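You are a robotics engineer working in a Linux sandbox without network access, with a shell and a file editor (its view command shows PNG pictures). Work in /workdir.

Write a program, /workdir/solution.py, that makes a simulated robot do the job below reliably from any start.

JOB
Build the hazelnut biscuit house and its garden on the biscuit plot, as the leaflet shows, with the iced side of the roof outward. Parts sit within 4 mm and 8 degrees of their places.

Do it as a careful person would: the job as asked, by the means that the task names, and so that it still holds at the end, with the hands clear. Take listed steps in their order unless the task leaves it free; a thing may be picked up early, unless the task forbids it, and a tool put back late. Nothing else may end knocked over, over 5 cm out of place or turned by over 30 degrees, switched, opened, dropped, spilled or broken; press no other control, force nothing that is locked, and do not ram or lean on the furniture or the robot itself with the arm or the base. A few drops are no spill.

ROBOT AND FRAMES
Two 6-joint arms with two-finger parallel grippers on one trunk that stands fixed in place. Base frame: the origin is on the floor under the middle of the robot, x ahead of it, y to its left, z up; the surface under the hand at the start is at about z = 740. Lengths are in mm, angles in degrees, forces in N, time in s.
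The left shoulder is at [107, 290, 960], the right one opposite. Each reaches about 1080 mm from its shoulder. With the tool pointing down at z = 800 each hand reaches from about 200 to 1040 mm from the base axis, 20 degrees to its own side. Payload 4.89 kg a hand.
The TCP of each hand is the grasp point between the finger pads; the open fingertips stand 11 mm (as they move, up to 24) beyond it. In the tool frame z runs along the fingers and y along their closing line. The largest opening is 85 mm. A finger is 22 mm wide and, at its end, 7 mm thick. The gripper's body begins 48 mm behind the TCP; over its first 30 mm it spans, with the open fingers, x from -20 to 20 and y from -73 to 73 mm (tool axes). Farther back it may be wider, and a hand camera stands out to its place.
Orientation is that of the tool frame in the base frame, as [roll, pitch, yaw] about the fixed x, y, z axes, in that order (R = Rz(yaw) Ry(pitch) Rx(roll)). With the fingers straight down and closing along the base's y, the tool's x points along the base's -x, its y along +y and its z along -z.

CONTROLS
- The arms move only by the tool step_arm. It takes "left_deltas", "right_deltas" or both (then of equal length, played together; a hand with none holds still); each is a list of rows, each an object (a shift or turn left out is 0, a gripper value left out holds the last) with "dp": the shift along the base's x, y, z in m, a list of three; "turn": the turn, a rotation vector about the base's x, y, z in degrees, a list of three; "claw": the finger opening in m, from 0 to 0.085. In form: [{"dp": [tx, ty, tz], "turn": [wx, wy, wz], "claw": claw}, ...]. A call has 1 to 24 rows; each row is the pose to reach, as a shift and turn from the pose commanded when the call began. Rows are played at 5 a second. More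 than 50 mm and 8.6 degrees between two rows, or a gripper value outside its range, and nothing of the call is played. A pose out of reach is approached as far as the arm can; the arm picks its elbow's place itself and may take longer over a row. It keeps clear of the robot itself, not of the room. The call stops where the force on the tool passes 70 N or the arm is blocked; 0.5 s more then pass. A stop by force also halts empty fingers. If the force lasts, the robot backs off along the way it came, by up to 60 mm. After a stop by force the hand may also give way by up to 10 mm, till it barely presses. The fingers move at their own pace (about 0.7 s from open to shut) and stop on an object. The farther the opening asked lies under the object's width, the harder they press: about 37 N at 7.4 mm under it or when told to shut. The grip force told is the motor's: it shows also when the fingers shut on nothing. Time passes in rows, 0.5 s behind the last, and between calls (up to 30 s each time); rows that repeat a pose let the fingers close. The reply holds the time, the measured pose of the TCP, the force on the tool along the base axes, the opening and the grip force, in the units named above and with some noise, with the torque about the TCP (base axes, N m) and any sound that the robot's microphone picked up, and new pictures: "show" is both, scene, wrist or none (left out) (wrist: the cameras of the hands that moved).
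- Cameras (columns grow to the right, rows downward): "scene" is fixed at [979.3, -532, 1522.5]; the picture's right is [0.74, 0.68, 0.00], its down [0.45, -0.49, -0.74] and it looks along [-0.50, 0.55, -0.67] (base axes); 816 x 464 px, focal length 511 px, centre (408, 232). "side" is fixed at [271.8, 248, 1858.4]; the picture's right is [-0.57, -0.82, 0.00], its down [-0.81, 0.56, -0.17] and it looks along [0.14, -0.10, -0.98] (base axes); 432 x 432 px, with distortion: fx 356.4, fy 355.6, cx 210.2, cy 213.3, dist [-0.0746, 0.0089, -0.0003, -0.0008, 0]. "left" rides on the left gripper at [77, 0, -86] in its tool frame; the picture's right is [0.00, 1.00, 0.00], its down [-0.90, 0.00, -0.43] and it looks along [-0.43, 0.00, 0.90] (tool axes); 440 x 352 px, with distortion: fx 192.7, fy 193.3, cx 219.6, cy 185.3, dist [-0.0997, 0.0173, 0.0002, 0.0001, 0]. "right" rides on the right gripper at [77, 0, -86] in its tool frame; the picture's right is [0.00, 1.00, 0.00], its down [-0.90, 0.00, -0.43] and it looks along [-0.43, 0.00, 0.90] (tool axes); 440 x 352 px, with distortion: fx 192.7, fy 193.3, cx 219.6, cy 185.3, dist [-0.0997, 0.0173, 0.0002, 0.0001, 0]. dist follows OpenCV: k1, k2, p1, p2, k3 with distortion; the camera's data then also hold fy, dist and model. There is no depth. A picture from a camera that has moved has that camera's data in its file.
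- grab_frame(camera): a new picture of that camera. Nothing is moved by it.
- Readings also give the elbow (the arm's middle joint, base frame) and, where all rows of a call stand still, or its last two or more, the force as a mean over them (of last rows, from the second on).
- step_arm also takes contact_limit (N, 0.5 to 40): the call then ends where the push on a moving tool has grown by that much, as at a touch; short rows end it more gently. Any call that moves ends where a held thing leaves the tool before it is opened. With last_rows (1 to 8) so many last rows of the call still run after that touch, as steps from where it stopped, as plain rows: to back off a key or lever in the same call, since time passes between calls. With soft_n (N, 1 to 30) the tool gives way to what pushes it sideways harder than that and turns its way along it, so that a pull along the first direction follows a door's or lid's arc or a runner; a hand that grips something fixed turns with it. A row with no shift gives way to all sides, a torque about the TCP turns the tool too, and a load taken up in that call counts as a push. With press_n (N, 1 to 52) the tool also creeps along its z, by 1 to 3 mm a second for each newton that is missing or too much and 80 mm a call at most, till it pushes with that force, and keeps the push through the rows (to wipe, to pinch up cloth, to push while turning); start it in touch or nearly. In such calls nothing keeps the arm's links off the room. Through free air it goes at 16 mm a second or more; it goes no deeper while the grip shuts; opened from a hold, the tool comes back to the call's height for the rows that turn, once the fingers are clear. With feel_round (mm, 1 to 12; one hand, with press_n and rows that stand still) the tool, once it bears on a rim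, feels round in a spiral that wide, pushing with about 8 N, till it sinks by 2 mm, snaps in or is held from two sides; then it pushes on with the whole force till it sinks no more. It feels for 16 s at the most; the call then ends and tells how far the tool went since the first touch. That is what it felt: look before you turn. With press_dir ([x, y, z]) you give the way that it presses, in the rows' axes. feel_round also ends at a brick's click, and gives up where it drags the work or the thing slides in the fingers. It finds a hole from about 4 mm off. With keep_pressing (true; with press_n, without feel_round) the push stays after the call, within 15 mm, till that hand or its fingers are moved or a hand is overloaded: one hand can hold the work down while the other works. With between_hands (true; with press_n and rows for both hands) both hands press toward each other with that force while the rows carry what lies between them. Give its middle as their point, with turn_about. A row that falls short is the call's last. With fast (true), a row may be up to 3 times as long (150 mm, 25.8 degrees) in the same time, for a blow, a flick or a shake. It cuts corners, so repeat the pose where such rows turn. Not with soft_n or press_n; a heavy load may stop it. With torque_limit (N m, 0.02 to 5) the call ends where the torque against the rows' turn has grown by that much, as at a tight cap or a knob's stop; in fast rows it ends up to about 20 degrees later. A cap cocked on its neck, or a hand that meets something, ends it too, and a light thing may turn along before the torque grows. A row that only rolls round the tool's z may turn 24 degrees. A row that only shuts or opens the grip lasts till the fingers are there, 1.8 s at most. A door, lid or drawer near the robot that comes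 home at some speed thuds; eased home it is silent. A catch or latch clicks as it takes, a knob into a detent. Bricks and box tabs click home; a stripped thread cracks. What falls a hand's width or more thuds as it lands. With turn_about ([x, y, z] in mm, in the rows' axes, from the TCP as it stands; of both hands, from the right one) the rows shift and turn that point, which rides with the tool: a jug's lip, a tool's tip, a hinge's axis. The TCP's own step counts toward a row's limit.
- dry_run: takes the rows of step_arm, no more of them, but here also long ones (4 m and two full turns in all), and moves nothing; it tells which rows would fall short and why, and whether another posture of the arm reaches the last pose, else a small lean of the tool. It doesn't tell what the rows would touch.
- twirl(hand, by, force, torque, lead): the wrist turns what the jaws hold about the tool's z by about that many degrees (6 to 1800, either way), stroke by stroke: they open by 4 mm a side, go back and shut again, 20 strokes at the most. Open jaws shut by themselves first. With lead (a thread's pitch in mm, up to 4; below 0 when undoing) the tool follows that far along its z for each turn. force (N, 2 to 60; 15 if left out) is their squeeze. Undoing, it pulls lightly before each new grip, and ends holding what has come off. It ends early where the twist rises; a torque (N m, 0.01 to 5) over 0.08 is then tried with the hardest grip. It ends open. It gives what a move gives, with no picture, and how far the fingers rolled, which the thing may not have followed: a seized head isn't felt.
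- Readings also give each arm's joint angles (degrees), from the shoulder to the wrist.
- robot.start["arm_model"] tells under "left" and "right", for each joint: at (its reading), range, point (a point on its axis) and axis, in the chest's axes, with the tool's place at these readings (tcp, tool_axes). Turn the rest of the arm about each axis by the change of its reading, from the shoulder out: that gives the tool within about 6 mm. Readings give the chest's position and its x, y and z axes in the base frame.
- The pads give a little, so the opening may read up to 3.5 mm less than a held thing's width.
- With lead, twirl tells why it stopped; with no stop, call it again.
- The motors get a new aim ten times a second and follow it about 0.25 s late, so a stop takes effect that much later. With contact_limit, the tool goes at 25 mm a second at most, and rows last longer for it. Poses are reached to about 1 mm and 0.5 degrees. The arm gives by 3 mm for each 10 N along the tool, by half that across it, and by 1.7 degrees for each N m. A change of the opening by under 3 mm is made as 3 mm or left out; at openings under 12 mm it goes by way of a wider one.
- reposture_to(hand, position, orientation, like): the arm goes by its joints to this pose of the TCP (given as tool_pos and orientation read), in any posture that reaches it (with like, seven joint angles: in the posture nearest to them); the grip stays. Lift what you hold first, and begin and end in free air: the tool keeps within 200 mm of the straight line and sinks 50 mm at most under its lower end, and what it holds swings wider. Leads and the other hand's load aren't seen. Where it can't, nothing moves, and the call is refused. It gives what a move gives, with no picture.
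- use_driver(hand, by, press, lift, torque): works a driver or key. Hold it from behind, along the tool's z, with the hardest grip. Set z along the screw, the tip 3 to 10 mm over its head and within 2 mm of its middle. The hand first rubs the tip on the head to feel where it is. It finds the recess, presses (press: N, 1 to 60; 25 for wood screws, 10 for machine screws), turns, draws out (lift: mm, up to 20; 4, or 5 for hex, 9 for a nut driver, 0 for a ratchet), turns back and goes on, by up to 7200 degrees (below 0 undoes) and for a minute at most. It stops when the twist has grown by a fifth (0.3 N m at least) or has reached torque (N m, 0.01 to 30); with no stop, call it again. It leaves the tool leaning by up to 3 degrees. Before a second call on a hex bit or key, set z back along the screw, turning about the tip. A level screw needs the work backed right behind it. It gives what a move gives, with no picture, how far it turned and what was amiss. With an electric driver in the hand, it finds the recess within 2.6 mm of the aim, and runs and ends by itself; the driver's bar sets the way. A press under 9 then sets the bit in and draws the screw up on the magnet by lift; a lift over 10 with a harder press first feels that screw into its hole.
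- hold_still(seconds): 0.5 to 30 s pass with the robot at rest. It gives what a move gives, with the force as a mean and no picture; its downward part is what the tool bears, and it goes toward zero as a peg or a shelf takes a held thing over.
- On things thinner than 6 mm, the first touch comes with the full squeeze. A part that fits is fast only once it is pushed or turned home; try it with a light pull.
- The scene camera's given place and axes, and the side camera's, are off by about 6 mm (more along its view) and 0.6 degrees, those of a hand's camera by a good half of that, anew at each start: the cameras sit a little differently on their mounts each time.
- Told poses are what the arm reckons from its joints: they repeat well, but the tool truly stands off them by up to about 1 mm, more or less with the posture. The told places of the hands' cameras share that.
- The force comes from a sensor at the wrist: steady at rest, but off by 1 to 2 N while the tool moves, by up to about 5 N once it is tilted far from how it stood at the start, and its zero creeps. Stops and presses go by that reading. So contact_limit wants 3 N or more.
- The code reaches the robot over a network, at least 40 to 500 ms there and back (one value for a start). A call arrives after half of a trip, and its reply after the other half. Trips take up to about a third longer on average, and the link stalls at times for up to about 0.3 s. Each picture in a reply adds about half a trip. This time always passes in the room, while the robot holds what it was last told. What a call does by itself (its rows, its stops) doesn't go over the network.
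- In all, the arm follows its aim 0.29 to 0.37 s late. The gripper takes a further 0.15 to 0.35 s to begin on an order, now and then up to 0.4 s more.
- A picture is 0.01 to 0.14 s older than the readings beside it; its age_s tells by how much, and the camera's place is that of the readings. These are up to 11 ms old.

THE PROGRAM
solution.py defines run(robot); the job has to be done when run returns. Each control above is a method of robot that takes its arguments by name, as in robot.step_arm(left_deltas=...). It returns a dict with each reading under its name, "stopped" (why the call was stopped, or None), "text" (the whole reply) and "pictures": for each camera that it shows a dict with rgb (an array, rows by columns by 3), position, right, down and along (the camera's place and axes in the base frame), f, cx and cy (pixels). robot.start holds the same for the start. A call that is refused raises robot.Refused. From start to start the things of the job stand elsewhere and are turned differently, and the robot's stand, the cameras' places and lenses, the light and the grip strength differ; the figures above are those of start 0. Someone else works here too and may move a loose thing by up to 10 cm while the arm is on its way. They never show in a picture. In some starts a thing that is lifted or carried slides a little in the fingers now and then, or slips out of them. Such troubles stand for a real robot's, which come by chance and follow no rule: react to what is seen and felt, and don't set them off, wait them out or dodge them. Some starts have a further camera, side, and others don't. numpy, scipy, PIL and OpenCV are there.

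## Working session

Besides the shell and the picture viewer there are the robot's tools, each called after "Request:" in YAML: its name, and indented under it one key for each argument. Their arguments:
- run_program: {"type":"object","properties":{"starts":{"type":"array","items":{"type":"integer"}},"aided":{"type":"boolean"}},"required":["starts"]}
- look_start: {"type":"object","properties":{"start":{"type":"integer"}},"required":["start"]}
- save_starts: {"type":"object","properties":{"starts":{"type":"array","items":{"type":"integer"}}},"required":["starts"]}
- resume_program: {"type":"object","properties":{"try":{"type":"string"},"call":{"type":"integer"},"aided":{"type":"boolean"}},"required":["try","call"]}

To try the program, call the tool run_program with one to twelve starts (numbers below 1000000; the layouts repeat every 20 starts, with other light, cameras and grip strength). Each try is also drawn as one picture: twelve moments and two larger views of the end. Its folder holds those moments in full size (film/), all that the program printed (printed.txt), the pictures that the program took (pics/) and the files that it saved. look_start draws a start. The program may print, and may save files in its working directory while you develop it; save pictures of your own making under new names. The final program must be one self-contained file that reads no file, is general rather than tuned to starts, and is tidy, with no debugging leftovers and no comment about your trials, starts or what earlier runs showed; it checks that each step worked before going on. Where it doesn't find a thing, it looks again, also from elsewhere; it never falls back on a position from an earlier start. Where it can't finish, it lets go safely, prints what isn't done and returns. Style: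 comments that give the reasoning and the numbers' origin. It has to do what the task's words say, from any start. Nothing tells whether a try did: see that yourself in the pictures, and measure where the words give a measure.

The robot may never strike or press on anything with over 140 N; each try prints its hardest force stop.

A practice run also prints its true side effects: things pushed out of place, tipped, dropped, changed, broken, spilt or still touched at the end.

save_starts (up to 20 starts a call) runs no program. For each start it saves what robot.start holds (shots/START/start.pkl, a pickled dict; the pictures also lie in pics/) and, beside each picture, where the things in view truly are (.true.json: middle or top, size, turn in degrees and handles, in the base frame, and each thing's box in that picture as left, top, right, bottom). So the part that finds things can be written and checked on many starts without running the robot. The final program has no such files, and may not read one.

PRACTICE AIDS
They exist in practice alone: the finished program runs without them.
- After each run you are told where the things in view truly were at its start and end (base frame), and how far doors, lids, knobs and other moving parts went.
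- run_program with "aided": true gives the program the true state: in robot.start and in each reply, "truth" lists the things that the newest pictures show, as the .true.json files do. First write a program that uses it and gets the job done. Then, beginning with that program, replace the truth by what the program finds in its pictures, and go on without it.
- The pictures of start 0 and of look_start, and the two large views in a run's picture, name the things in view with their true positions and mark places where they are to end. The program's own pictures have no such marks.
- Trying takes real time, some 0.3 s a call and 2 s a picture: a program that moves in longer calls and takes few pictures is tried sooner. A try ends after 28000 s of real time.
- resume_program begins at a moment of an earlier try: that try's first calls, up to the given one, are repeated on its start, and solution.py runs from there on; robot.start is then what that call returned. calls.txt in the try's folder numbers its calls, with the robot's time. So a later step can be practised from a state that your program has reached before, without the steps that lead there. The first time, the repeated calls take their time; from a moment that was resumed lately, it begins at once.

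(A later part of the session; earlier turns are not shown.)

```bash
cd /workdir/dev; cat parts/50_plan.py parts/60_scene.py
```

```text
# ----------------------------------------------------------------------------- keeping clear

@functools.lru_cache(64)
def gripper_points(opening):
    """Points on the edges of the hand's boxes, about 9 mm apart."""
    points = []
    for least, most in gripper_boxes(opening):
        axes = [np.linspace(a, b, int((b - a) / 9) + 2) for a, b in zip(least, most)]
        lattice = grid(*axes)
        points.append(lattice[((lattice == least) | (lattice == most)).sum(1) >= 2])
    return np.vstack(points)


class Obstacles:
    """What stands on the table, for testing poses and for planning ways over it."""

    CELL = 3.0
    CORNER = np.array([0.0, -900.0])

    def __init__(self, bodies, table, boards):
        self.bodies, self.table, self.boards = bodies, table, boards
        self.far = boards[:, 0].max() + 25
        self.points = np.vstack([carry(b.pose, b.shape.points) for b in bodies])

    def leaflet_gap(self, points):
        """The leaflet stands somewhere beyond x = `far`; it leans back 30 degrees and is 270 mm tall."""
        height = points[..., 2] - self.table
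        return np.maximum((self.far - points[..., 0]) * 0.866 + height / 2, height - 270)

    def clearance(self, tool, opening):
        """The least gap between the hand and anything else, up to 20 mm; below 0 they overlap."""
        boxes = gripper_boxes(opening)
        corners = carry(tool, np.vstack([grid(*zip(*corners)) for corners in boxes]))
        gap = min(20.0, corners[:, 2].min() - self.table, self.leaflet_gap(corners).min() + 10)
        local = carry(inverse(tool), self.points)
        local = local[(abs(local - (22, 0, -62)) < (100, 90, 108)).all(1)]
        if len(local):
            outside = np.maximum(boxes[:, :1] - local, local - boxes[:, 1:])
            gap = min(gap, (np.linalg.norm(np.maximum(outside, 0), axis=2) + np.minimum(outside.max(2), 0)).min())
        for body in self.bodies:
            if np.linalg.norm(body.centre - tool[:3, 3]) < body.shape.radius + 130:
                gap = min(gap, body.distance(corners).min())
        return float(gap)

    def arm_clear(self, links):
        # A wall may stand 150 mm to the side of the racks.
        wrist = links[-8:, 1]
        if (self.leaflet_gap(links).min() < 55 or wrist.max() > self.boards[:, 1].max() + 120
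                or wrist.min() < self.boards[:, 1].min() - 160):
            return False
        low = links[links[:, 2] < self.points[:, 2].max() + 65]
        return not len(low) or (low[:, 2].min() > self.table + 70
                                and np.linalg.norm(low[:, None] - self.points[::3], axis=2).min() > 65)

    def cells(self, points):
        index = ((points[..., :2] - self.CORNER) / self.CELL).astype(int)
        return np.clip(index[..., 0], 0, 399), np.clip(index[..., 1], 0, 599)

    def heights(self, margin):
        """The height of the highest thing within a margin of each place."""
        beyond = self.CORNER[0] + np.arange(400) * self.CELL - self.far
        heights = np.tile(self.table + np.clip(beyond * 1.73, 0, 270)[:, None], 600).astype(np.float32)
        points = np.vstack([self.points] + [carry(b.pose, b.shape.core) for b in self.bodies])
        for body in self.bodies:
            if body.shape.radius > 150:             # boards: their points lie too far apart to cover them
                top = carry(body.pose, np.c_[body.shape.loops[0], np.full(4, body.shape.high)] @ body.shape.axes.T)
                if np.ptp(top[:, 2]) < 5:
                    cv2.fillConvexPoly(heights, np.c_[self.cells(top)[::-1]].astype(np.int32), float(top[:, 2].max()))
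        np.maximum.at(heights, self.cells(points), points[:, 2])
        size = 2 * round(margin / self.CELL) + 1
        return cv2.dilate(heights, cv2.getStructuringElement(cv2.MORPH_ELLIPSE, (size, size)))

    def over(self, stances, cloud, heights, gap):
        """The stances raised till a cloud of tool points clears the heights, climbing 1 in 1 at most."""
        poses = stance_poses(stances)
        points = cloud @ np.swapaxes(poses[:, :3, :3], 1, 2) + poses[:, None, :3, 3]
        need = stances[:, 2] + np.maximum((heights[self.cells(points)] + gap - points[..., 2]).max(1), 0)
        steps = np.diff(stances, axis=0)
        run = np.append(0, np.cumsum(np.linalg.norm(steps[:, :2], axis=1) + np.linalg.norm(steps[:, 3:], axis=1) / 2))
        raised = stances.copy()
        raised[:, 2] = (need[None] - abs(run[:, None] - run[None])).max(1)
        return raised, points + (raised - stances)[:, None, :3]

    def free_way(self, start, goal, opening):
        """A way for an empty hand: straight, and 20 mm over everything."""
        count = int(np.linalg.norm(goal[:2] - start[:2]) / 8 + np.linalg.norm(goal[3:] - start[3:]) / 4) + 2
        raised, _ = self.over(np.linspace(start, goal, count), gripper_points(opening), self.heights(15), 20)
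        return np.vstack([start, raised, goal])

    def margins(self):
        """For each place, how far it lies inside the boards' common outline; there surely is table under that."""
        inside = np.zeros((400, 600), np.uint8)
        cv2.fillConvexPoly(inside, cv2.convexHull(np.c_[self.cells(self.boards)[::-1]].astype(np.int32)), 1)
        return cv2.distanceTransform(inside, cv2.DIST_L2, 3) * self.CELL

    def hazards(self):
        """For each place, how bad it is if a part falls there: among others, or near the table's edge."""
        return 2.0 * (self.heights(24) > self.table + 32) + 4 * np.exp(-self.margins() / 25)

    def low_way(self, hand, pose):
        """A way for a hand with a part: short and low, over the boards and not over other parts.

        A part that slips then only topples where it can be picked up again.  It goes just so
        high that it leaves the fingers before it lands, lest it be dragged along.
        """
        start, goal = hand.stance(), hand.stance(pose)
        own = thinned(carry(hand.load.pose, hand.load.shape.points), 150)
        cloud = np.vstack([own + (0, 0, max(hand.depth - 10, 3)), gripper_points(hand.opening)])
        heights, hazard = self.heights(8), self.hazards()

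        def way(corners, turning, count):
            run = np.append(0, np.cumsum(np.linalg.norm(np.diff(corners, axis=0), axis=1) + 1e-3))
            share = np.linspace(0, 1, count)
            turned = np.clip((share - turning[0]) / (turning[1] - turning[0]), 0, 1)
            stances = start + turned[:, None] * (goal - start)
            stances[:, :2] = np.array([np.interp(share * run[-1], run, c) for c in corners.T]).T
            stances[1:-1, 2] = self.table
            return self.over(stances, cloud, heights, 15)

        def cost(choice):
            stances, points = way(*choice, 36)
            steps, points = np.diff(stances, axis=0), points[1:, :len(own)]
            time = np.maximum(np.linalg.norm(steps[:, :3], axis=1), 4 * np.linalg.norm(steps[:, 3:], axis=1))
            risk = 1 + (points[..., 2].min(1) - self.table) / 40 + hazard[self.cells(points)].mean(1)
            return time @ risk + (stances[0, 2] - start[2] + stances[-1, 2] - goal[2]) * risk.max()

        lane = unit(stance_poses(start)[0, :2, 0])
        lane *= np.sign(lane @ (goal - start)[:2])
        exits = [start[:2] + lane * length for length in (0, 70, 140, 210)]
        entries = [goal[:2]] + [goal[:2] + offset for radius in (80, 170) for offset in ring(0, 0, radius, 8)]
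        ways = [np.array([start[:2], a, b, goal[:2]]) for a in exits for b in entries]
        ways = sorted(ways, key=lambda corners: cost((corners, (0.3, 0.9))))[:7] + ways[:1]
        for choice in sorted(itertools.product(ways, [(0, 1), (0.3, 0.9), (0.2, 0.6), (0.5, 1), (0, 0.4)]), key=cost):
            stances = way(*choice, 140)[0]
            if hand.strain(*stance_poses(stances[::10])) < 6:
                return np.vstack([start, stances, goal])
        raise Trouble("there is no way within reach")


# ----------------------------------------------------------------------------- grasps

SHUT_TIP = fingertip(7)
GAPE = 14.0                                 # how much wider than a part the jaws come down on it
RODS = {"post": 12.0, "roll": 12.0, "chimney": 18.0}


class Grasp:
    """A hold on a part: `pose` is the tool's pose in the part's frame, `approach` its way in, in the tool's."""

    def __init__(self, pose, width, merit, gape=GAPE, approach=(0, 0, 1)):
        self.pose, self.width, self.merit, self.approach = pose, width, merit, np.array(approach, float)
        self.open = min(width + gape, 85.0)

    def turned(self, turning):
        return Grasp(turning @ self.pose, self.width, self.merit, self.open - self.width, self.approach)

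    def backed(self, tool, by):
        return tool @ shift(*(-by * self.approach))

    def stand_off(self, kind):
        """How far back along the approach the open fingers are clear of the part."""
        points = carry(inverse(self.pose), SHAPES[kind].points)
        corners = grid([-11, 11], [0], [fingertip(self.width)])
        return (corners @ self.approach).max() - (points[abs(points[:, 0]) < 45] @ self.approach).min() + 8


def from_top(level, offset=0.0, lean=0.0):
    """The tool pose that pinches a standing part by its faces, with the tips at a level."""
    return shift(offset, 0, level) @ turn(y=lean) @ DOWN @ shift(z=-SHUT_TIP)


# Levels of the fingertips on each part, the deepest and so the firmest first.
TIP_LEVELS = {"wall": (28, 35, 42), "doorway gable": (80, 87, 94), "window gable": (80, 87, 94),
              "door": (12, 19, 26), "foot": (8, 15), "crown": (49, 52), "fence": (6, 12), "post": (12, 20, 28),
              "chimney": (88, 95, 102)}


def placing_grasps(step):
    """The holds by which a part can be put in its place."""
    kind, width = step.kind, RODS.get(step.kind, 7.0)
    if kind == "roll":                              # the tips must stay over the roof's edges
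        return [Grasp(turn(y=-90) @ from_top(-4, offset), width, -abs(offset) / 8) for offset in (0, -18, 18, -36, 36)]
    if kind == "roof":                              # only one face is iced, so the camera's side is a choice
        return [Grasp(from_top(48.5 - (30 if step.release is step.place else 16)) @ turn(z=flip), width, 0)
                for flip in (0, 180)]
    return [Grasp(from_top(level, offset, lean), width, -rank - abs(lean) / 6 - abs(offset) / 8)
            for rank, level in enumerate(TIP_LEVELS[kind])
            for offset in ((0, -18, 18) if kind == "wall" else (0,))
            for lean in ((0, -12, 12, -22, 22) if kind == "door" else (0, -12, 12))]


# Opposite edges, as (x, z, x, z), by which a part that lies flat can be pinched.  Gables and roofs
# are wider than the jaws: they are taken by a peg, or with a finger in the doorway, or with
# its corner in the window or the peg holes.
EDGE_PAIRS = {
    "wall": [(x, -9 * (x < 30), x, 65) for x in (0, 17, 46)],
    "doorway gable": [(14, 16, 64, 16), (0, 41.7, 0, 120), (49.8, 88.6, 39.6, 98.8), (44.8, 83.6, 34.6, 93.8)],
    "window gable": [(0, 0, 0, 54.5), (0, 74.5, 0, 120), (49.8, 88.6, 39.6, 98.8), (44.8, 83.6, 34.6, 93.8)],
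    "roof": [(-41.6, 0, 41.6, 0), (50.4, 0, 68, 0)],
    "door": [(-14, z, 14, z) for z in (8, 18, 28)] + [(0, -9, 0, 45)],
    "foot": [(-26, 1.5, 26, 1.5), (0, -9, 0, 46), (-21, 21.5, 21, 21.5)],
    "crown": [(-26, 1.5, 26, 1.5), (0, 0, 0, 76), (-21.5, 22, 21.5, 22), (-15, 46, 15, 46)],
    "fence": [(-30, 12, 30, 12), (0, -9, 0, 32), (15, -9, 15, 32)],
    "post": [(-6, z, 6, z) for z in (-3, 2, 20, 38)],
    "roll": [(-6, z, 6, z) for z in (-50, -25, 25, 50)],
    "chimney": [(-9, z, 9, z) for z in (56, 35, 5)]}


@functools.lru_cache(None)
def rescue_grasps(kind):
    """Holds on a fallen part, from which the other hand can take it over."""
    thickness, grasps = RODS.get(kind, 7.0), []
    flat = grid(span(70, 2), [0], span(130, 2))
    flat = flat[SHAPES[kind].distance(flat) < 0]
    alone = Obstacles([part(kind, np.eye(4))], -1e4, np.zeros((1, 3)))
    for x1, z1, x2, z2 in EDGE_PAIRS[kind]:
        a, b = np.array([x1, 0, z1], float), np.array([x2, 0, z2], float)
        width = np.linalg.norm(b - a)
        lever = np.linalg.norm(np.cross(unit(b - a), flat.mean(0) - a)) * len(flat) / 2400    # 1 for a gable
        for face, camera, tilt, spare in itertools.product((1, -1), (1, -1), (0, -30, 30), (1, -2)):
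            y, z = camera * unit(b - a), np.array([0, -face, 0.0])
            level = frame((a + b) / 2 + z * (thickness / 2 - spare), np.c_[np.cross(y, z), y, z])
            # Tilted by 30 degrees, a finger dips in with a corner 5.5 mm under its tip's middle, 6 mm aside.
            tool = level @ shift(tilt / 5, 0, -5.5 * bool(tilt)) @ turn(y=tilt) @ shift(z=-fingertip(width))
            gapes = [gape for gape in (GAPE, 10, 6.5, 1.8) if width + gape <= 85
                     and alone.clearance(tool, width + gape) > min(gape / 2 - 1, 1.5)]
            if gapes:
                merit = -abs(tilt) / 15 - spare / 3 - lever / 12 - 8 / gapes[0]
                grasps.append(Grasp(tool, width, merit, gapes[0], turn(y=tilt)[2, :3]))
    for angle, offset, depth in itertools.product(range(0, 360, 15), (0, -15, 15, -30, 30), (24, 14)):
        base = frame(flat.mean(0)) @ turn(y=angle)
        x, _, z = carry(inverse(base), flat).T
        z = z[abs(x - offset) < 11]
        if len(z) and 4 * np.sum(z > z.max() - depth) > 150:            # square millimetres between the pads
            grasps += [Grasp(base @ from_top(z.max() - depth, offset) @ turn(z=flip), thickness,
                             depth / 10 - abs(offset) / 12 - 2) for flip in (0, 180)]
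    return grasps


def symmetries(body):
    """The turns that leave a part as it was."""
    if body.kind == "roof":
        return [np.eye(4), turn(y=180)]
    if body.kind == "roll":
        return [turn(z=angle) @ flip for angle in range(0, 360, 90) for flip in (np.eye(4), turn(180))]
    return [turn(z=angle) for angle in range(0, 360, {"post": 45, "chimney": 90}.get(body.kind, 180))]


# ----------------------------------------------------------------------------- the leaflet's steps

class Step:
    """A part's place on the plot, and how it gets there.

    It goes in along `way_out`, first touching `entry` mm from `release`, where it is let go.
    """

    def __init__(self, name, kind, place, entry=9.0, way_out=(0, 0, 1), release=None):
        self.name, self.kind, self.place, self.entry = name, kind, place, entry
        self.way_out = unit(np.array(way_out, float))
        self.release = place if release is None else release
        self.slack = 4.5 if kind == "roof" else 7.0         # how far the jaws open to let go

    def after(self, built):
        """The step as it has to be done once these others are built.

        The second roof panel has no room for a finger under its top edge.  It is set on the pegs
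        with that edge 15 mm up (9.5 degrees about the gables' eave corners) and then let down.
        """
        if self.kind != "roof" or not any(step.kind == "roof" for step in built):
            return self
        tipped = self.place @ shift(0, -3.5, -39.1) @ turn(-9.5) @ shift(0, 3.5, 40.3)
        return Step(self.name, self.kind, self.place, 6.0, self.way_out, tipped)


def sits(body, place):
    """Whether a part is at its place; the job allows 4 mm and 8 degrees."""
    _, face, axis = (body.pose[:3, :3] * place[:3, :3]).sum(0)
    face = 1.0 if body.kind in RODS else face if body.kind == "roof" else abs(face)
    axis = abs(axis) if body.kind in ("roof", "roll", "chimney") else axis
    return (min(face, axis) > np.cos(np.radians(7.5))
            and np.linalg.norm(body.centre - carry(place, body.shape.centre)) < 3.7)


def roof_step(name, side):
    """A roof panel lies on the gables' 45 degree edges, its iced face (+y) outward."""
    place = shift(side * 35.5, 15, 84.5) @ turn(z=-90 * side) @ turn(45) @ shift(y=3.5)
    return Step(name, "roof", place, 12.0, (side, 0, 1))


LENGTHWISE = turn(z=90)
STEPS = [
    Step("left wall", "wall", shift(-48, 15) @ LENGTHWISE), Step("right wall", "wall", shift(48, 15) @ LENGTHWISE),
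    Step("doorway gable", "doorway gable", shift(0, -31), 65), Step("window gable", "window gable", shift(0, 61), 65),
    Step("door", "door", shift(-20, -51) @ LENGTHWISE),
    roof_step("left roof panel", -1), roof_step("right roof panel", 1),
    Step("ridge roll", "roll", shift(0, 15, 126) @ turn(90), 0, release=shift(0, 15, 129) @ turn(90)),
    Step("chimney", "chimney", shift(32, 100)),
    Step("left fir foot", "foot", shift(-112, 60)), Step("right fir foot", "foot", shift(112, 60)),
    Step("left fir crown", "crown", shift(-112, 60) @ LENGTHWISE, 46),
    Step("right fir crown", "crown", shift(112, 60) @ LENGTHWISE, 46),
    Step("left side fence", "fence", shift(-132, -35) @ LENGTHWISE),
    Step("right side fence", "fence", shift(132, -35) @ LENGTHWISE),
    Step("left front fence", "fence", shift(-85, -100)), Step("right front fence", "fence", shift(85, -100)),
    Step("left gate post", "post", shift(-26, -100)), Step("right gate post", "post", shift(26, -100))]


# ----------------------------------------------------------------------------- the table as it is believed to be

TABLE = 740.0
RACK_FLOOR = TABLE + 8
PLOT_TOP = TABLE + 20                       # board and biscuit are 10 mm each


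class Scene:
    """The plot with what is built on it, the racks, and the parts still to be used."""

    def __init__(self):
        self.plot = None
        self.built = {}                     # step: the part's pose in the plot's frame
        self.racks = [None] * len(RACKS)
        self.packed = [[part(kind, pose) for kind, pose in parts] for parts, _ in RACKS]   # in the racks' frames
        self.loose = []                     # parts that are in no rack and in no place
        self.lost = []                      # parts to be searched for, as they were last believed to be

    def ground(self):
        return [Body("plot", BISCUIT, self.plot), Body("board", BOARD, self.plot)]

    def house(self):
        return [part(step.kind, self.plot @ pose) for step, pose in self.built.items()]

    def stock(self, index):
        return [body.at(self.racks[index] @ body.pose) for body in self.packed[index]]

    def wood(self, index):
        return [Body("rack", shape, self.racks[index]) for shape in RACKS[index][1]]

    def spares(self):
        found = [index for index, pose in enumerate(self.racks) if pose is not None]
        return [body for index in found for body in self.stock(index)] + self.loose

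    def bodies(self, without=()):
        found = [index for index, pose in enumerate(self.racks) if pose is not None]
        bodies = self.spares() + [body for index in found for body in self.wood(index)]
        if self.plot is not None:
            bodies += self.ground() + self.house()
        return [a for a in bodies if not any(a.shape is b.shape and np.allclose(a.pose, b.pose) for b in without)]

    def obstacles(self, without=()):
        return self.among(self.bodies(without))

    def among(self, bodies):
        return Obstacles(bodies, TABLE, self.boards())

    def rack_of(self, body):
        """The index of the rack that holds a spare part and its entry there, or (None, None)."""
        for index, pose in enumerate(self.racks):
            for entry in self.packed[index] if pose is not None else []:
                if entry.kind == body.kind and np.allclose(pose @ entry.pose, body.pose):
                    return index, entry
        return None, None

    def take(self, body):
        index, entry = self.rack_of(body)
        if entry is not None:
            self.packed[index].remove(entry)
        elif body in self.loose:
            self.loose.remove(body)

    def mislay(self, body):
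        self.take(body)
        self.lost.append(body)

    def boards(self):
        """The corners of the plot and the racks."""
        boards = self.ground()[1:] + [self.wood(index)[0] for index in range(len(RACKS))]
        return np.vstack([carry(b.pose, np.c_[b.shape.loops[0], np.zeros(4)]) for b in boards])


def icing(views, roof, others):
    """Above 0 if a roof panel's +y face is the iced one, below 0 if not, 0 if neither face is seen.

    The wavy lines cover a fifth to a third of the iced face; the other has only a few specks.
    """
    evidence = 0.0
    for side in (1, -1):
        flat = grid(span(60, 1.5), span(42, 1.5))
        flat = flat[SHAPES["roof"].outline_distance(flat) < -4]
        points = carry(roof.pose, np.c_[flat[:, 0], np.full(len(flat), 3.6 * side), flat[:, 1]])
        light = []
        for view in views:
            sight = points - view.pose[:3, 3]
            depth, pixels = np.linalg.norm(sight, axis=1), view.project(points)
            seen = (unit(sight) @ roof.pose[:3, 1] * side < -0.25) & (lookup(view.clear, pixels) > 0.9)
            for lift in (0, 5):             # with a margin, lest a neighbour's edge count as icing
                rays = unit(sight - (0, 0, lift))
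                seen &= first_hits(others, view.pose[:3, 3], rays)[0] > depth
            light.append(lookup(view.hues()[2], pixels[seen]))
        light = np.concatenate(light)
        if len(light) > 500:
            evidence += side * np.clip(np.mean(light > np.percentile(light, 25) + 0.5) - 0.1, -0.1, 0.15)
    return evidence
```

```bash
cd /workdir/dev; cat parts/65_search.py parts/70_move.py parts/75_look.py
```

```text
# ----------------------------------------------------------------------------- searching for a fallen part

class Votes:
    """What the views say, for each cell of the space about a place, on whether a part is there.

    A view votes for a cell that it sees in the part's colour, and more strongly against one
    that it sees in another.  It abstains where a known thing hides the cell or has that colour.
    """

    def __init__(self, views, kind, known, place, reach):
        colour, known, self.cell = SHAPES[kind].colour, pieces(known), reach / 50
        axes = [place[0] + span(reach, self.cell), place[1] + span(reach, self.cell),
                TABLE + np.arange(0.5 - self.cell, 180, self.cell)]
        self.cells, self.size = grid(*axes).astype(np.float32), np.array([len(axis) for axis in axes])
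        alike = np.array([body.shape.colour == colour for body in known] + [False])
        total, voters = np.zeros((2, len(self.cells)), np.float32)
        for view in views:
            depth, index = view.trace(known)
            like = view.likeness(colour)
            if kind == "post":
                like = np.maximum(like, view.likeness(BALL.colour))
            expected = cv2.resize(cv2.dilate(alike[index].astype(np.float32), np.ones((3, 3))), like.shape[::-1])
            vote = np.clip(4 * like - 2, -2, 1 - expected) * view.clear
            pixels = view.project(self.cells)
            nearer = (np.linalg.norm(self.cells - view.pose[:3, 3], axis=1)
                      < lookup(np.minimum(depth, 1e4).astype(np.float32), pixels / 2) + 1)
            total += nearer * lookup(vote.astype(np.float32), pixels)
            voters += nearer * lookup(view.clear, pixels)
        self.votes = total / np.maximum(voters, 2.5)
        self.votes[self.cells[:, 2] < TABLE] = -2
        for body in known:
            near = np.flatnonzero((abs(self.cells - body.centre) < body.shape.radius).all(1) & (self.votes > -1))
            self.votes[near[body.distance(self.cells[near]) < -1]] = -2

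    def at(self, points):
        index = np.clip(np.round((points - self.cells[0]) / self.cell).astype(int), 0, self.size - 1)
        return self.votes[(index[..., 0] * self.size[1] + index[..., 1]) * self.size[2] + index[..., 2]]

    def guesses(self, kind, count=5):
        """Poses that put a part in the cells voted for, and its surroundings not, the best first.

        A crowd of random poses, most of them flat, is thinned out while each is jiggled ever less.
        """
        shape, random = SHAPES[kind], np.random.default_rng(0)
        flat = grid(span(78, 2), [0], span(134, 2))
        distance = shape.distance(flat)
        middle = flat[distance < 0].mean(0)
        inside = thinned(flat[distance < -1], 90) - middle
        outside = thinned(flat[(distance > 3) & (distance < 8)], 70) - middle

        def scores(places, spins):
            axes = np.swapaxes(spins.as_matrix(), 1, 2)
            return (self.at(inside @ axes + places[:, None]).mean(1)
                    - np.maximum(self.at(outside @ axes + places[:, None]), 0).mean(1))

        seeds = np.argsort(-self.votes)[:max(np.sum(self.votes > 0.4), 500)]
        total = 40000
        angles = random.uniform(0, 360, (total, 3))
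        level = random.random(total) < 0.6
        angles[level, 0] = 90 * random.choice([-1, 1], level.sum()) + random.normal(0, 8, level.sum())
        angles[level, 1] = random.normal(0, 8, level.sum())
        spins = Rotation.from_euler("xyz", angles, degrees=True)
        places = self.cells[random.choice(seeds, total)] - spins.apply(random.choice(inside, total))
        score = scores(places, spins)
        for crowd, size in zip(np.geomspace(4000, 300, 70).astype(int), np.geomspace(8, 0.8, 70)):
            keep = np.argsort(-score)[:crowd]
            places, spins, score = places[keep], spins[keep], score[keep]
            steps = random.normal(0, size, (crowd, 6)) * (random.random((crowd, 6)) < 0.5)
            new_places = places + steps[:, :3]
            new_spins = spins * Rotation.from_rotvec(steps[:, 3:] / (0.7 * shape.radius))
            new_score = scores(new_places, new_spins)
            better = new_score > score
            places = np.where(better[:, None], new_places, places)
            spins = Rotation.from_quat(np.where(better[:, None], new_spins.as_quat(), spins.as_quat()))
            score = np.maximum(score, new_score)
        guesses = []
        for k in np.argsort(-score):
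            body = part(kind, frame(places[k], spins[k].as_matrix()) @ shift(*-middle))
            if all(other.distance(carry(body.pose, shape.points)).max() > 6 for other, _ in guesses):
                guesses.append((body, score[k]))
        return guesses[:count]


def match(views, body, known):
    """Fits a part that may lie anyhow."""
    round_about_z = body.kind in ("post", "roll")
    return Fit(views, [body], known).refine((4, 4, 4, 6, 6, 0 if round_about_z else 6), (4, 3, 2, 1.5))


def worth(fit):
    """The length of outline that has an edge, less half of that which has none."""
    return fit.seen * (1.5 * fit.support - 0.5)


def turned_about_centre(body, spin):
    return body.at(shift(*body.centre) @ turn(*spin) @ shift(*-body.centre) @ body.pose)


def search(views, kind, known, place, reach, hints=()):
    """The best fit of a part within reach of a place."""
    guesses = [body for body, _ in Votes(views, kind, known, place, reach).guesses(kind)]
    best = max((match(views, body, known) for body in [*hints, *guesses]), key=worth)
    found = part(kind, best.pose)
    flips = [turned_about_centre(found, angle * found.pose[:3, axis]) for axis, angle in ((0, 0), (0, 180), (1, 180))]
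    best = max((match(views, body, known) for body in flips), key=worth)
    # An outline tells little of a slight tilt, and most fallen parts lie flat.
    flat = Fit(views, [laid_flat(part(kind, best.pose))], known, frame(part(kind, best.pose).centre))
    flat.refine((4, 4, 4, 0, 0, 6), (4, 3, 2, 1.5))
    return flat if worth(flat) > 0.95 * worth(best) else best


def laid_flat(body):
    """The part turned the shortest way onto a face, or a rod onto its side."""
    up = body.pose[2, :3]
    if body.kind in ("post", "roll"):
        face = unit(up * (1, 1, 0))
    else:
        face = np.sign(up) * np.eye(3)[0 if body.kind == "chimney" and abs(up[0]) > abs(up[1]) else 1]
    axis = np.cross(body.pose[:3, :3] @ face, UP)
    return turned_about_centre(body, unit(axis) * np.degrees(np.arctan2(np.linalg.norm(axis), face @ up)))


def settled(body, obstacles):
    """A fallen part let down onto what lies under it: the boards' heights are known better than seen."""
    if body.kind in ("post", "roll"):               # of its many poses, the one with y upmost
        up = body.pose[2, :3]
        body = body.at(body.pose @ turn(z=np.degrees(np.arctan2(-up[0], up[1]))))
    points = carry(body.pose, np.vstack([body.shape.points, body.shape.core]))
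    need = obstacles.heights(0)[obstacles.cells(points)] - points[:, 2]
    arms, need = (points - body.centre)[abs(need) < 6], need[abs(need) < 6]
    if not len(need):
        return body
    tilts = grid(span(4, 0.25), span(4, 0.25))
    rise = (need - np.radians(tilts) @ np.array([arms[:, 1], -arms[:, 0]])).max(1)
    best = np.argmin(rise + 0.1 * np.linalg.norm(tilts, axis=1))
    if abs(rise[best]) > 3.5 or np.ptp(points[:, 2]) > 45:
        return body
    return body.at(shift(z=rise[best]) @ turned_about_centre(body, (*tilts[best], 0)).pose)


# ----------------------------------------------------------------------------- both arms together

LINK_RADIUS = 55.0


class Arms:
    def __init__(self, robot):
        readings = dict(robot.start)
        self.robot, self.scene = robot, Scene()
        self.hands = [Hand(robot, side, readings) for side in ("right", "left")]

    def other(self, hand):
        return self.hands[hand is self.hands[0]]

    def way(self, hand, pose, claw=None):
        """A way for an empty hand over all that stands on the table; None if the other one is in it."""
        other, opening = self.other(hand), max(hand.opening, claw or 0)
        way = self.scene.obstacles().free_way(hand.stance(), hand.stance(pose), opening)
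        if other.load is not None:
            poses, near = paced(way, 100), self.scene.among(other.bodies())
            least = min(8.0, near.clearance(hand.pose, opening) - 1)
            if min(near.clearance(pose, opening) for pose in poses) < least or not hand.gets_through(poses):
                return None
        return way

    def travel(self, hand, pose, claw=None):
        way = self.way(hand, pose, claw)
        if way is None:
            raise Trouble("one arm is in the other's way")
        hand.along(way, 200, claw)

    def park(self, hand):
        pose = stance_poses([350, 430 * hand.sign, TABLE + 360, 0, 0, 0])[0]
        if hand.load is None and np.linalg.norm(between(hand.pose, pose)[0]) > 20:
            self.travel(hand, pose, 85)

    def bring(self, hand, pose):
        self.park(self.other(hand))
        hand.along(self.scene.obstacles().low_way(hand, pose), 120)

    def back_off(self, hand):
        """Draws an empty hand back along its fingers and up, away from whatever lies about them."""
        if hand.pose[2, 3] < TABLE + 220:
            back = hand.pose @ shift(z=-45)
            hand.straight(*(pose for pose in (back, moved(back, (0, 0, 40))) if hand.solve(pose) is not None), speed=60)

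    def usable(self, hand, pose, opening, obstacles, gap):
        joints = hand.solve(pose)
        return (joints is not None and obstacles.clearance(pose, opening) >= gap
                and obstacles.arm_clear(hand.links(joints)))

    def apart(self, hand, pose, other_pose):
        """The least gap that two tool poses leave between an arm and the other arm or its gripper."""
        joints = hand.solve(pose), self.other(hand).solve(other_pose)
        if joints[0] is None or joints[1] is None:
            return -1.0
        links = hand.links(joints[0]), self.other(hand).links(joints[1])
        grippers = [carry(tool, gripper_points(40)[::5]) for tool in (pose, other_pose)]
        return min(cdist(*links).min() - LINK_RADIUS, cdist(links[0], grippers[1]).min(),
                   cdist(links[1], grippers[0]).min()) - LINK_RADIUS


# ----------------------------------------------------------------------------- looking

class Eyes(Arms):
    def views(self, hand, poses, claw=None):
        """Pictures from those of the poses that the hand can take, each raised if need be."""
        self.park(self.other(hand))
        obstacles, views = self.scene.obstacles(), []
        for pose in poses:
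            for raised in (moved(pose, (0, 0, lift)) for lift in (0, 15, 30, 50, 80)):
                if self.usable(hand, raised, claw or hand.opening, obstacles, 12):
                    way = self.way(hand, raised, claw)
                    if way is not None:
                        hand.along(way, 200, claw)
                        views.append(hand.view())
                        break
        return views

    def look_about(self, target, distance, lean, bearing=0):
        """Pictures of a place from above and from four sides, by the hand that has more of them in reach."""
        obstacles, poses = self.scene.obstacles(), {hand: [] for hand in self.hands}
        for hand, spin in itertools.product(self.hands, [(0, 0)] + arc(0, 0, lean, bearing + np.arange(0, 360, 90))):
            options = (viewpoint(target, distance + more, heading, share * np.array(spin))
                       for share, more in ((1, 0), (1, 60), (0.6, 30)) for heading in (0, -50, 50, -100, 100))
            poses[hand] += itertools.islice(
                (pose for pose in options if self.usable(hand, pose, 85, obstacles, 19) and hand.strain(pose) < 4), 1)
        hand = max(self.hands, key=lambda hand: len(poses[hand]) + hand.sign * target[1] / 1000)
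        return self.views(hand, poses[hand], 85)

    def close_views(self, hand, tool, claw):
        """Pictures from either side of a tool pose, and from further spots till there are two."""
        side = 1 if carry(inverse(tool), hand.pose[:3, 3])[1] > 0 else -1
        views = []
        for x, y, z in ((-35, 45, -60), (-35, -45, -60), (-35, 0, -70), (-35, 90, -80), (-35, -90, -80), (0, 0, -120)):
            if len(views) < 2:
                views += self.views(hand, [tool @ shift(x, side * y, z)], claw)
        return views

    def survey(self):
        """Finds the plot and the racks, first in the start's pictures, then in others from high up."""
        scene = self.scene
        views = [hand.view(self.robot.start["pictures"][hand.side]) for hand in self.hands]
        for ahead, bearing in ((520, 0), (680, 35), (None, -35)):
            scene.plot, _ = locate(views, [Body("plot", BISCUIT, np.eye(4))], plot_pattern(), PLOT_TOP)
            scene.racks = [locate(views, parts, parts_pattern(parts), RACK_FLOOR)[0] for parts in scene.packed]
            try:
                for index in (1, 0):
                    self.calibrate(self.hands[index])
                    self.survey_rack(index, bearing)
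                return
            except Trouble as trouble:
                if ahead is None:
                    raise
                print(f"Looking again: {trouble}.")
            views = [view for hand in self.hands for view in self.views(
                hand, stance_poses([(ahead, hand.sign * y, TABLE + 350, 0, 0, 0) for y in (70, 330)]), 85)]

    def calibrate(self, hand):
        """Finds how the camera sits on a hand, from views of the plot at several headings and leans."""
        scene = self.scene
        poses = [viewpoint(scene.plot[:3, 3], *pose) for pose in (
            (270, -90, (0, 0)), (260, -45, (-20, 0)), (260, 0, (0, -20)), (210, 0, (0, 0)),
            (260, 45, (20, 0)), (270, 90, (0, 0)))]
        views = self.views(hand, poses)
        plot = scene.ground()[:1]
        fit = Fit(views, plot, scene.bodies(plot), scene.plot)
        fit.refine((9, 9, 0, 0, 0, 5), (8, 5, 3, 2, 1.5), mount=(4, 4, 4, 0.6, 0.6, 0.6))
        if len(views) < 3 or fit.support < 0.7:
            raise Trouble("the plot is not clearly seen")
        hand.mount = hand.mount @ nudge(fit.step[6:])
        scene.plot = levelled(fit.pose, PLOT_TOP)

    def fit_rack(self, views, index):
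        scene = self.scene
        stock = scene.stock(index)
        fit = Fit(views, stock, scene.bodies(stock), scene.racks[index])
        return fit.search(span(12, 2), span(12, 2), [0], [0], [0], span(3, 1)).refine((3, 3, 1.5, 0, 0, 1))

    def survey_rack(self, index, bearing):
        """Measures a rack with the hand on its side, and sees which way the roof panels face."""
        scene = self.scene
        rack = scene.racks[index]
        across = (turn(z=bearing) @ rack)[:2, 1]
        views = self.views(self.hands[index], [viewpoint(carry(rack, (0, 0, 40)), 250, 0, lean * across)
                                               for lean in (-26, 26)])
        fit = self.fit_rack(views, index) if views else None
        if fit is None or fit.support < 0.35:
            raise Trouble("a rack is not clearly seen")
        scene.racks[index] = levelled(fit.change() @ rack, RACK_FLOOR)
        for entry, roof in zip(scene.packed[index], scene.stock(index)):
            if roof.kind == "roof" and icing(views, roof, scene.bodies([roof])) < 0:
                entry.pose = entry.pose @ turn(z=180)

    def rack_has_moved(self, index):
        """Seeks a rack round its place, since someone may have shifted it."""
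        scene, old = self.scene, self.scene.racks[index]
        views = self.look_about(old[:3, 3], 300, 25)
        pattern = parts_pattern(scene.packed[index])
        if not views or not pattern:
            return False
        before = self.fit_rack(views, index)
        scene.racks[index], _ = locate(views, scene.packed[index], pattern, RACK_FLOOR, old)
        after = self.fit_rack(views, index)
        if after.support > max(before.support + 0.15, 0.5):
            scene.racks[index] = levelled(after.change() @ scene.racks[index], RACK_FLOOR)
        else:
            scene.racks[index] = levelled(before.change() @ old, RACK_FLOOR) if before.support > 0.5 else old
        return np.linalg.norm((scene.racks[index] - old)[:3, 3]) > 3

    def sight_plot(self, views, screens=()):
        """Takes the plot's pose as these views have it, since the arms' reckonings differ by a millimetre or two."""
        scene = self.scene
        plot = scene.ground()[:1]
        fit = Fit(views, plot, scene.bodies(plot) + list(screens), scene.plot)
        fit.refine((3, 3, 1, 0.15, 0.15, 1), (5, 3, 2, 1.5))
        if fit.seen > 40 and fit.support >= 0.5:
            scene.plot = levelled(fit.pose, PLOT_TOP)
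        return fit.seen <= 40 or fit.support >= 0.5

    def seek_plot(self):
        scene = self.scene
        for distance, bearing in ((300, 0), (370, 45)):
            old, views = scene.plot, self.look_about(scene.plot[:3, 3], distance, 22, bearing)
            if self.sight_plot(views):
                return
            scene.plot, _ = locate(views, [Body("plot", BISCUIT, np.eye(4))], plot_pattern(), PLOT_TOP, old)
            if self.sight_plot(views):
                return
            scene.plot = old
        raise Trouble("the plot is not found")

    def fit_spare(self, views, body, screens=()):
        """The fit of a spare part near the pose that it is believed to have."""
        others = self.scene.bodies([body]) + list(screens)
        if body in self.scene.loose:                # at most it has been nudged along the table
            fit = Fit(views, [body], others, frame(body.centre))
            return fit.search(span(6, 1), span(6, 1), [0], [0], [0], span(6, 3)).refine((3, 3, 0.7, 0.5, 0.5, 3))
        if screens:                                 # it is in the other hand
            fit = Fit(views, [body], others)
            fit.search(span(9, 1.5), span(1.5, 1.5), span(9, 1.5), span(8, 8), span(4, 4), [0])
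            return fit.refine((3, 3, 3, 4, 4, 0 if body.kind in ("post", "roll") else 4))
        if body.kind == "roll":
            fit = Fit(views, [body], others)
            return fit.search(span(4, 1), span(4, 1), span(6, 2), [0], [0], [0]).refine((1.5, 1.5, 3, 1, 1, 0))
        fit = Fit(views, [body], others, body.pose @ shift(z=np.min(body.shape.points[:, 2])))
        if body.kind in RODS:
            return fit.search(span(5, 1), span(5, 1), [0], [0], [0], [0]).refine((2, 2, 1, 1, 1, 1))
        # A panel stands upright between its rails or leans on one of them.
        fit.search(span(6, 1), span(4, 1), [0], [-16, -13, -10, 0, 10, 13, 16], [0], [0])
        return fit.refine((3, 2, 1, 3 if fit.step[3] else 0.5, 0.5, 0.7))

    def review(self, views, newest=None):
        """Counts those built parts as lost that the views do not show at their places."""
        scene = self.scene
        for step, body in zip(list(scene.built), scene.house()):
            fit = Fit(views, [body], scene.bodies([body]))
            if step is newest:                      # it may have stuck on its way in
                out = step.way_out @ step.place[:3, :3] * (step.entry + 1.5)
                fit.search(*(np.linspace(0, far, int(abs(far) / 1.5) + 1) for far in out), [0], [0], [0])
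            fit.refine((2, 2, 2, 2, 2, 0 if body.kind in ("post", "roll") else 2))
            if step is newest:
                amiss = fit.seen < 15 or fit.support < 0.45 or not sits(body.at(fit.pose), body.pose)
            else:
                amiss = fit.seen > 40 and fit.support < 0.25
            if amiss:
                print(f"The {step.name} is not seen at its place.")
                del scene.built[step]
                scene.lost.append(body)

    def find(self, body, rounds):
        """Searches for a lost part round its last place, and at later rounds further off."""
        scene = self.scene
        places = [body.centre[:2]] + [body.centre[:2] + offset for offset in ring(0, 0, 230, 6)] * (rounds > 0)
        for place in places:
            views = self.look_about((*place, PLOT_TOP), 270, 30, 45 * rounds)
            if len(views) < 3:
                continue
            self.sight_plot(views)
            fit = search(views, body.kind, scene.bodies(), place, 170, [body])
            if fit.support < 0.35:
                continue
            seen = body.at(fit.pose)
            views += self.look_about(seen.centre, 180, 35, 45 * rounds + 45)
            fit = search(views, body.kind, scene.bodies(), seen.centre, 100, [body, seen])
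            if fit.support > 0.45 and fit.seen > 60:
                return self.accept(views, body, body.at(fit.pose))
        raise Trouble(f"the {body.kind} is not found")

    def accept(self, views, lost, seen):
        """Takes a part that has been found into the scene: as built if it sits at a place of its kind."""
        scene = self.scene
        if seen.kind == "roof" and icing(views, seen, scene.bodies()) < 0:
            seen = seen.at(seen.pose @ turn(z=180))
        scene.lost.remove(lost)
        for step in STEPS:
            if step.kind == seen.kind and step not in scene.built and sits(seen, scene.plot @ step.place):
                scene.built[step] = step.place
                return
        scene.loose.append(settled(seen, scene.obstacles()))

    def lookout(self, hand):
        """The other hand's way to a pose from which it sees the held part well, or None."""
        watcher, load = self.other(hand), hand.held
        obstacles, screens = self.scene.obstacles(), self.scene.bodies() + hand.bodies()[1:]
        points = carry(load.pose, thinned(load.shape.points, 60))
        options = []
        for distance, lean, bearing in itertools.product((210, 270, 330), (30, 44, 58), ring(0, 0, 1, 18)):
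            lean = lean * np.array(bearing)
            eye = carry(viewpoint(load.centre, distance, 0, lean), CAMERA[:3, 3])
            sight = points - eye
            seen = np.mean(first_hits(screens, eye, unit(sight))[0] > np.linalg.norm(sight, axis=1) - 1)
            facing = abs(unit(load.centre - eye) @ load.pose[:3, 1])
            options.append((seen * facing * (250 / distance) ** 0.5, distance, lean))
        for _, distance, lean in sorted(options, key=lambda option: -option[0]):
            for heading in (0, -45, 45, -90, 90):
                pose = viewpoint(load.centre, distance, heading, lean)
                if self.apart(watcher, pose, hand.pose) > 45 and self.usable(watcher, pose, 85, obstacles, 19):
                    way = self.way(watcher, pose)
                    if way is not None:
                        return way
        return None

    def watch(self, hand):
        """Measures with the other hand's camera how a panel has slid and turned between the pads."""
        scene, watcher = self.scene, self.other(hand)
        if np.linalg.norm(carry(watcher.pose, CAMERA[:3, 3]) - hand.held.centre) > 360:
            way = self.lookout(hand)
            if way is None:
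                return False
            watcher.along(way, 250)
        view, plot = watcher.view(), scene.ground()[:1]
        # The two arms disagree by a millimetre or so; the plot is the mark that they share.
        fit = Fit([view], plot, scene.bodies(plot) + hand.bodies())
        fit.refine((0,) * 6, mount=(1.5, 1.5, 1.5, 0.2, 0.2, 0.2))
        view.mount = view.mount @ nudge(fit.step[6:])
        load, *gripper = hand.bodies()
        fit = Fit([view], [load], scene.bodies() + gripper, hand.pose @ shift(z=SHUT_TIP - 12))
        fit.search(span(8, 2), [0], np.arange(-12, hand.depth, 1.5), [0], span(24, 3), [0])
        fit.refine((2, 0.3, 3, 0.3, 3, 0.3))
        if fit.support < 0.6 or fit.seen < 20:
            return False
        hand.load.pose = inverse(hand.pose) @ fit.pose
        return True
```

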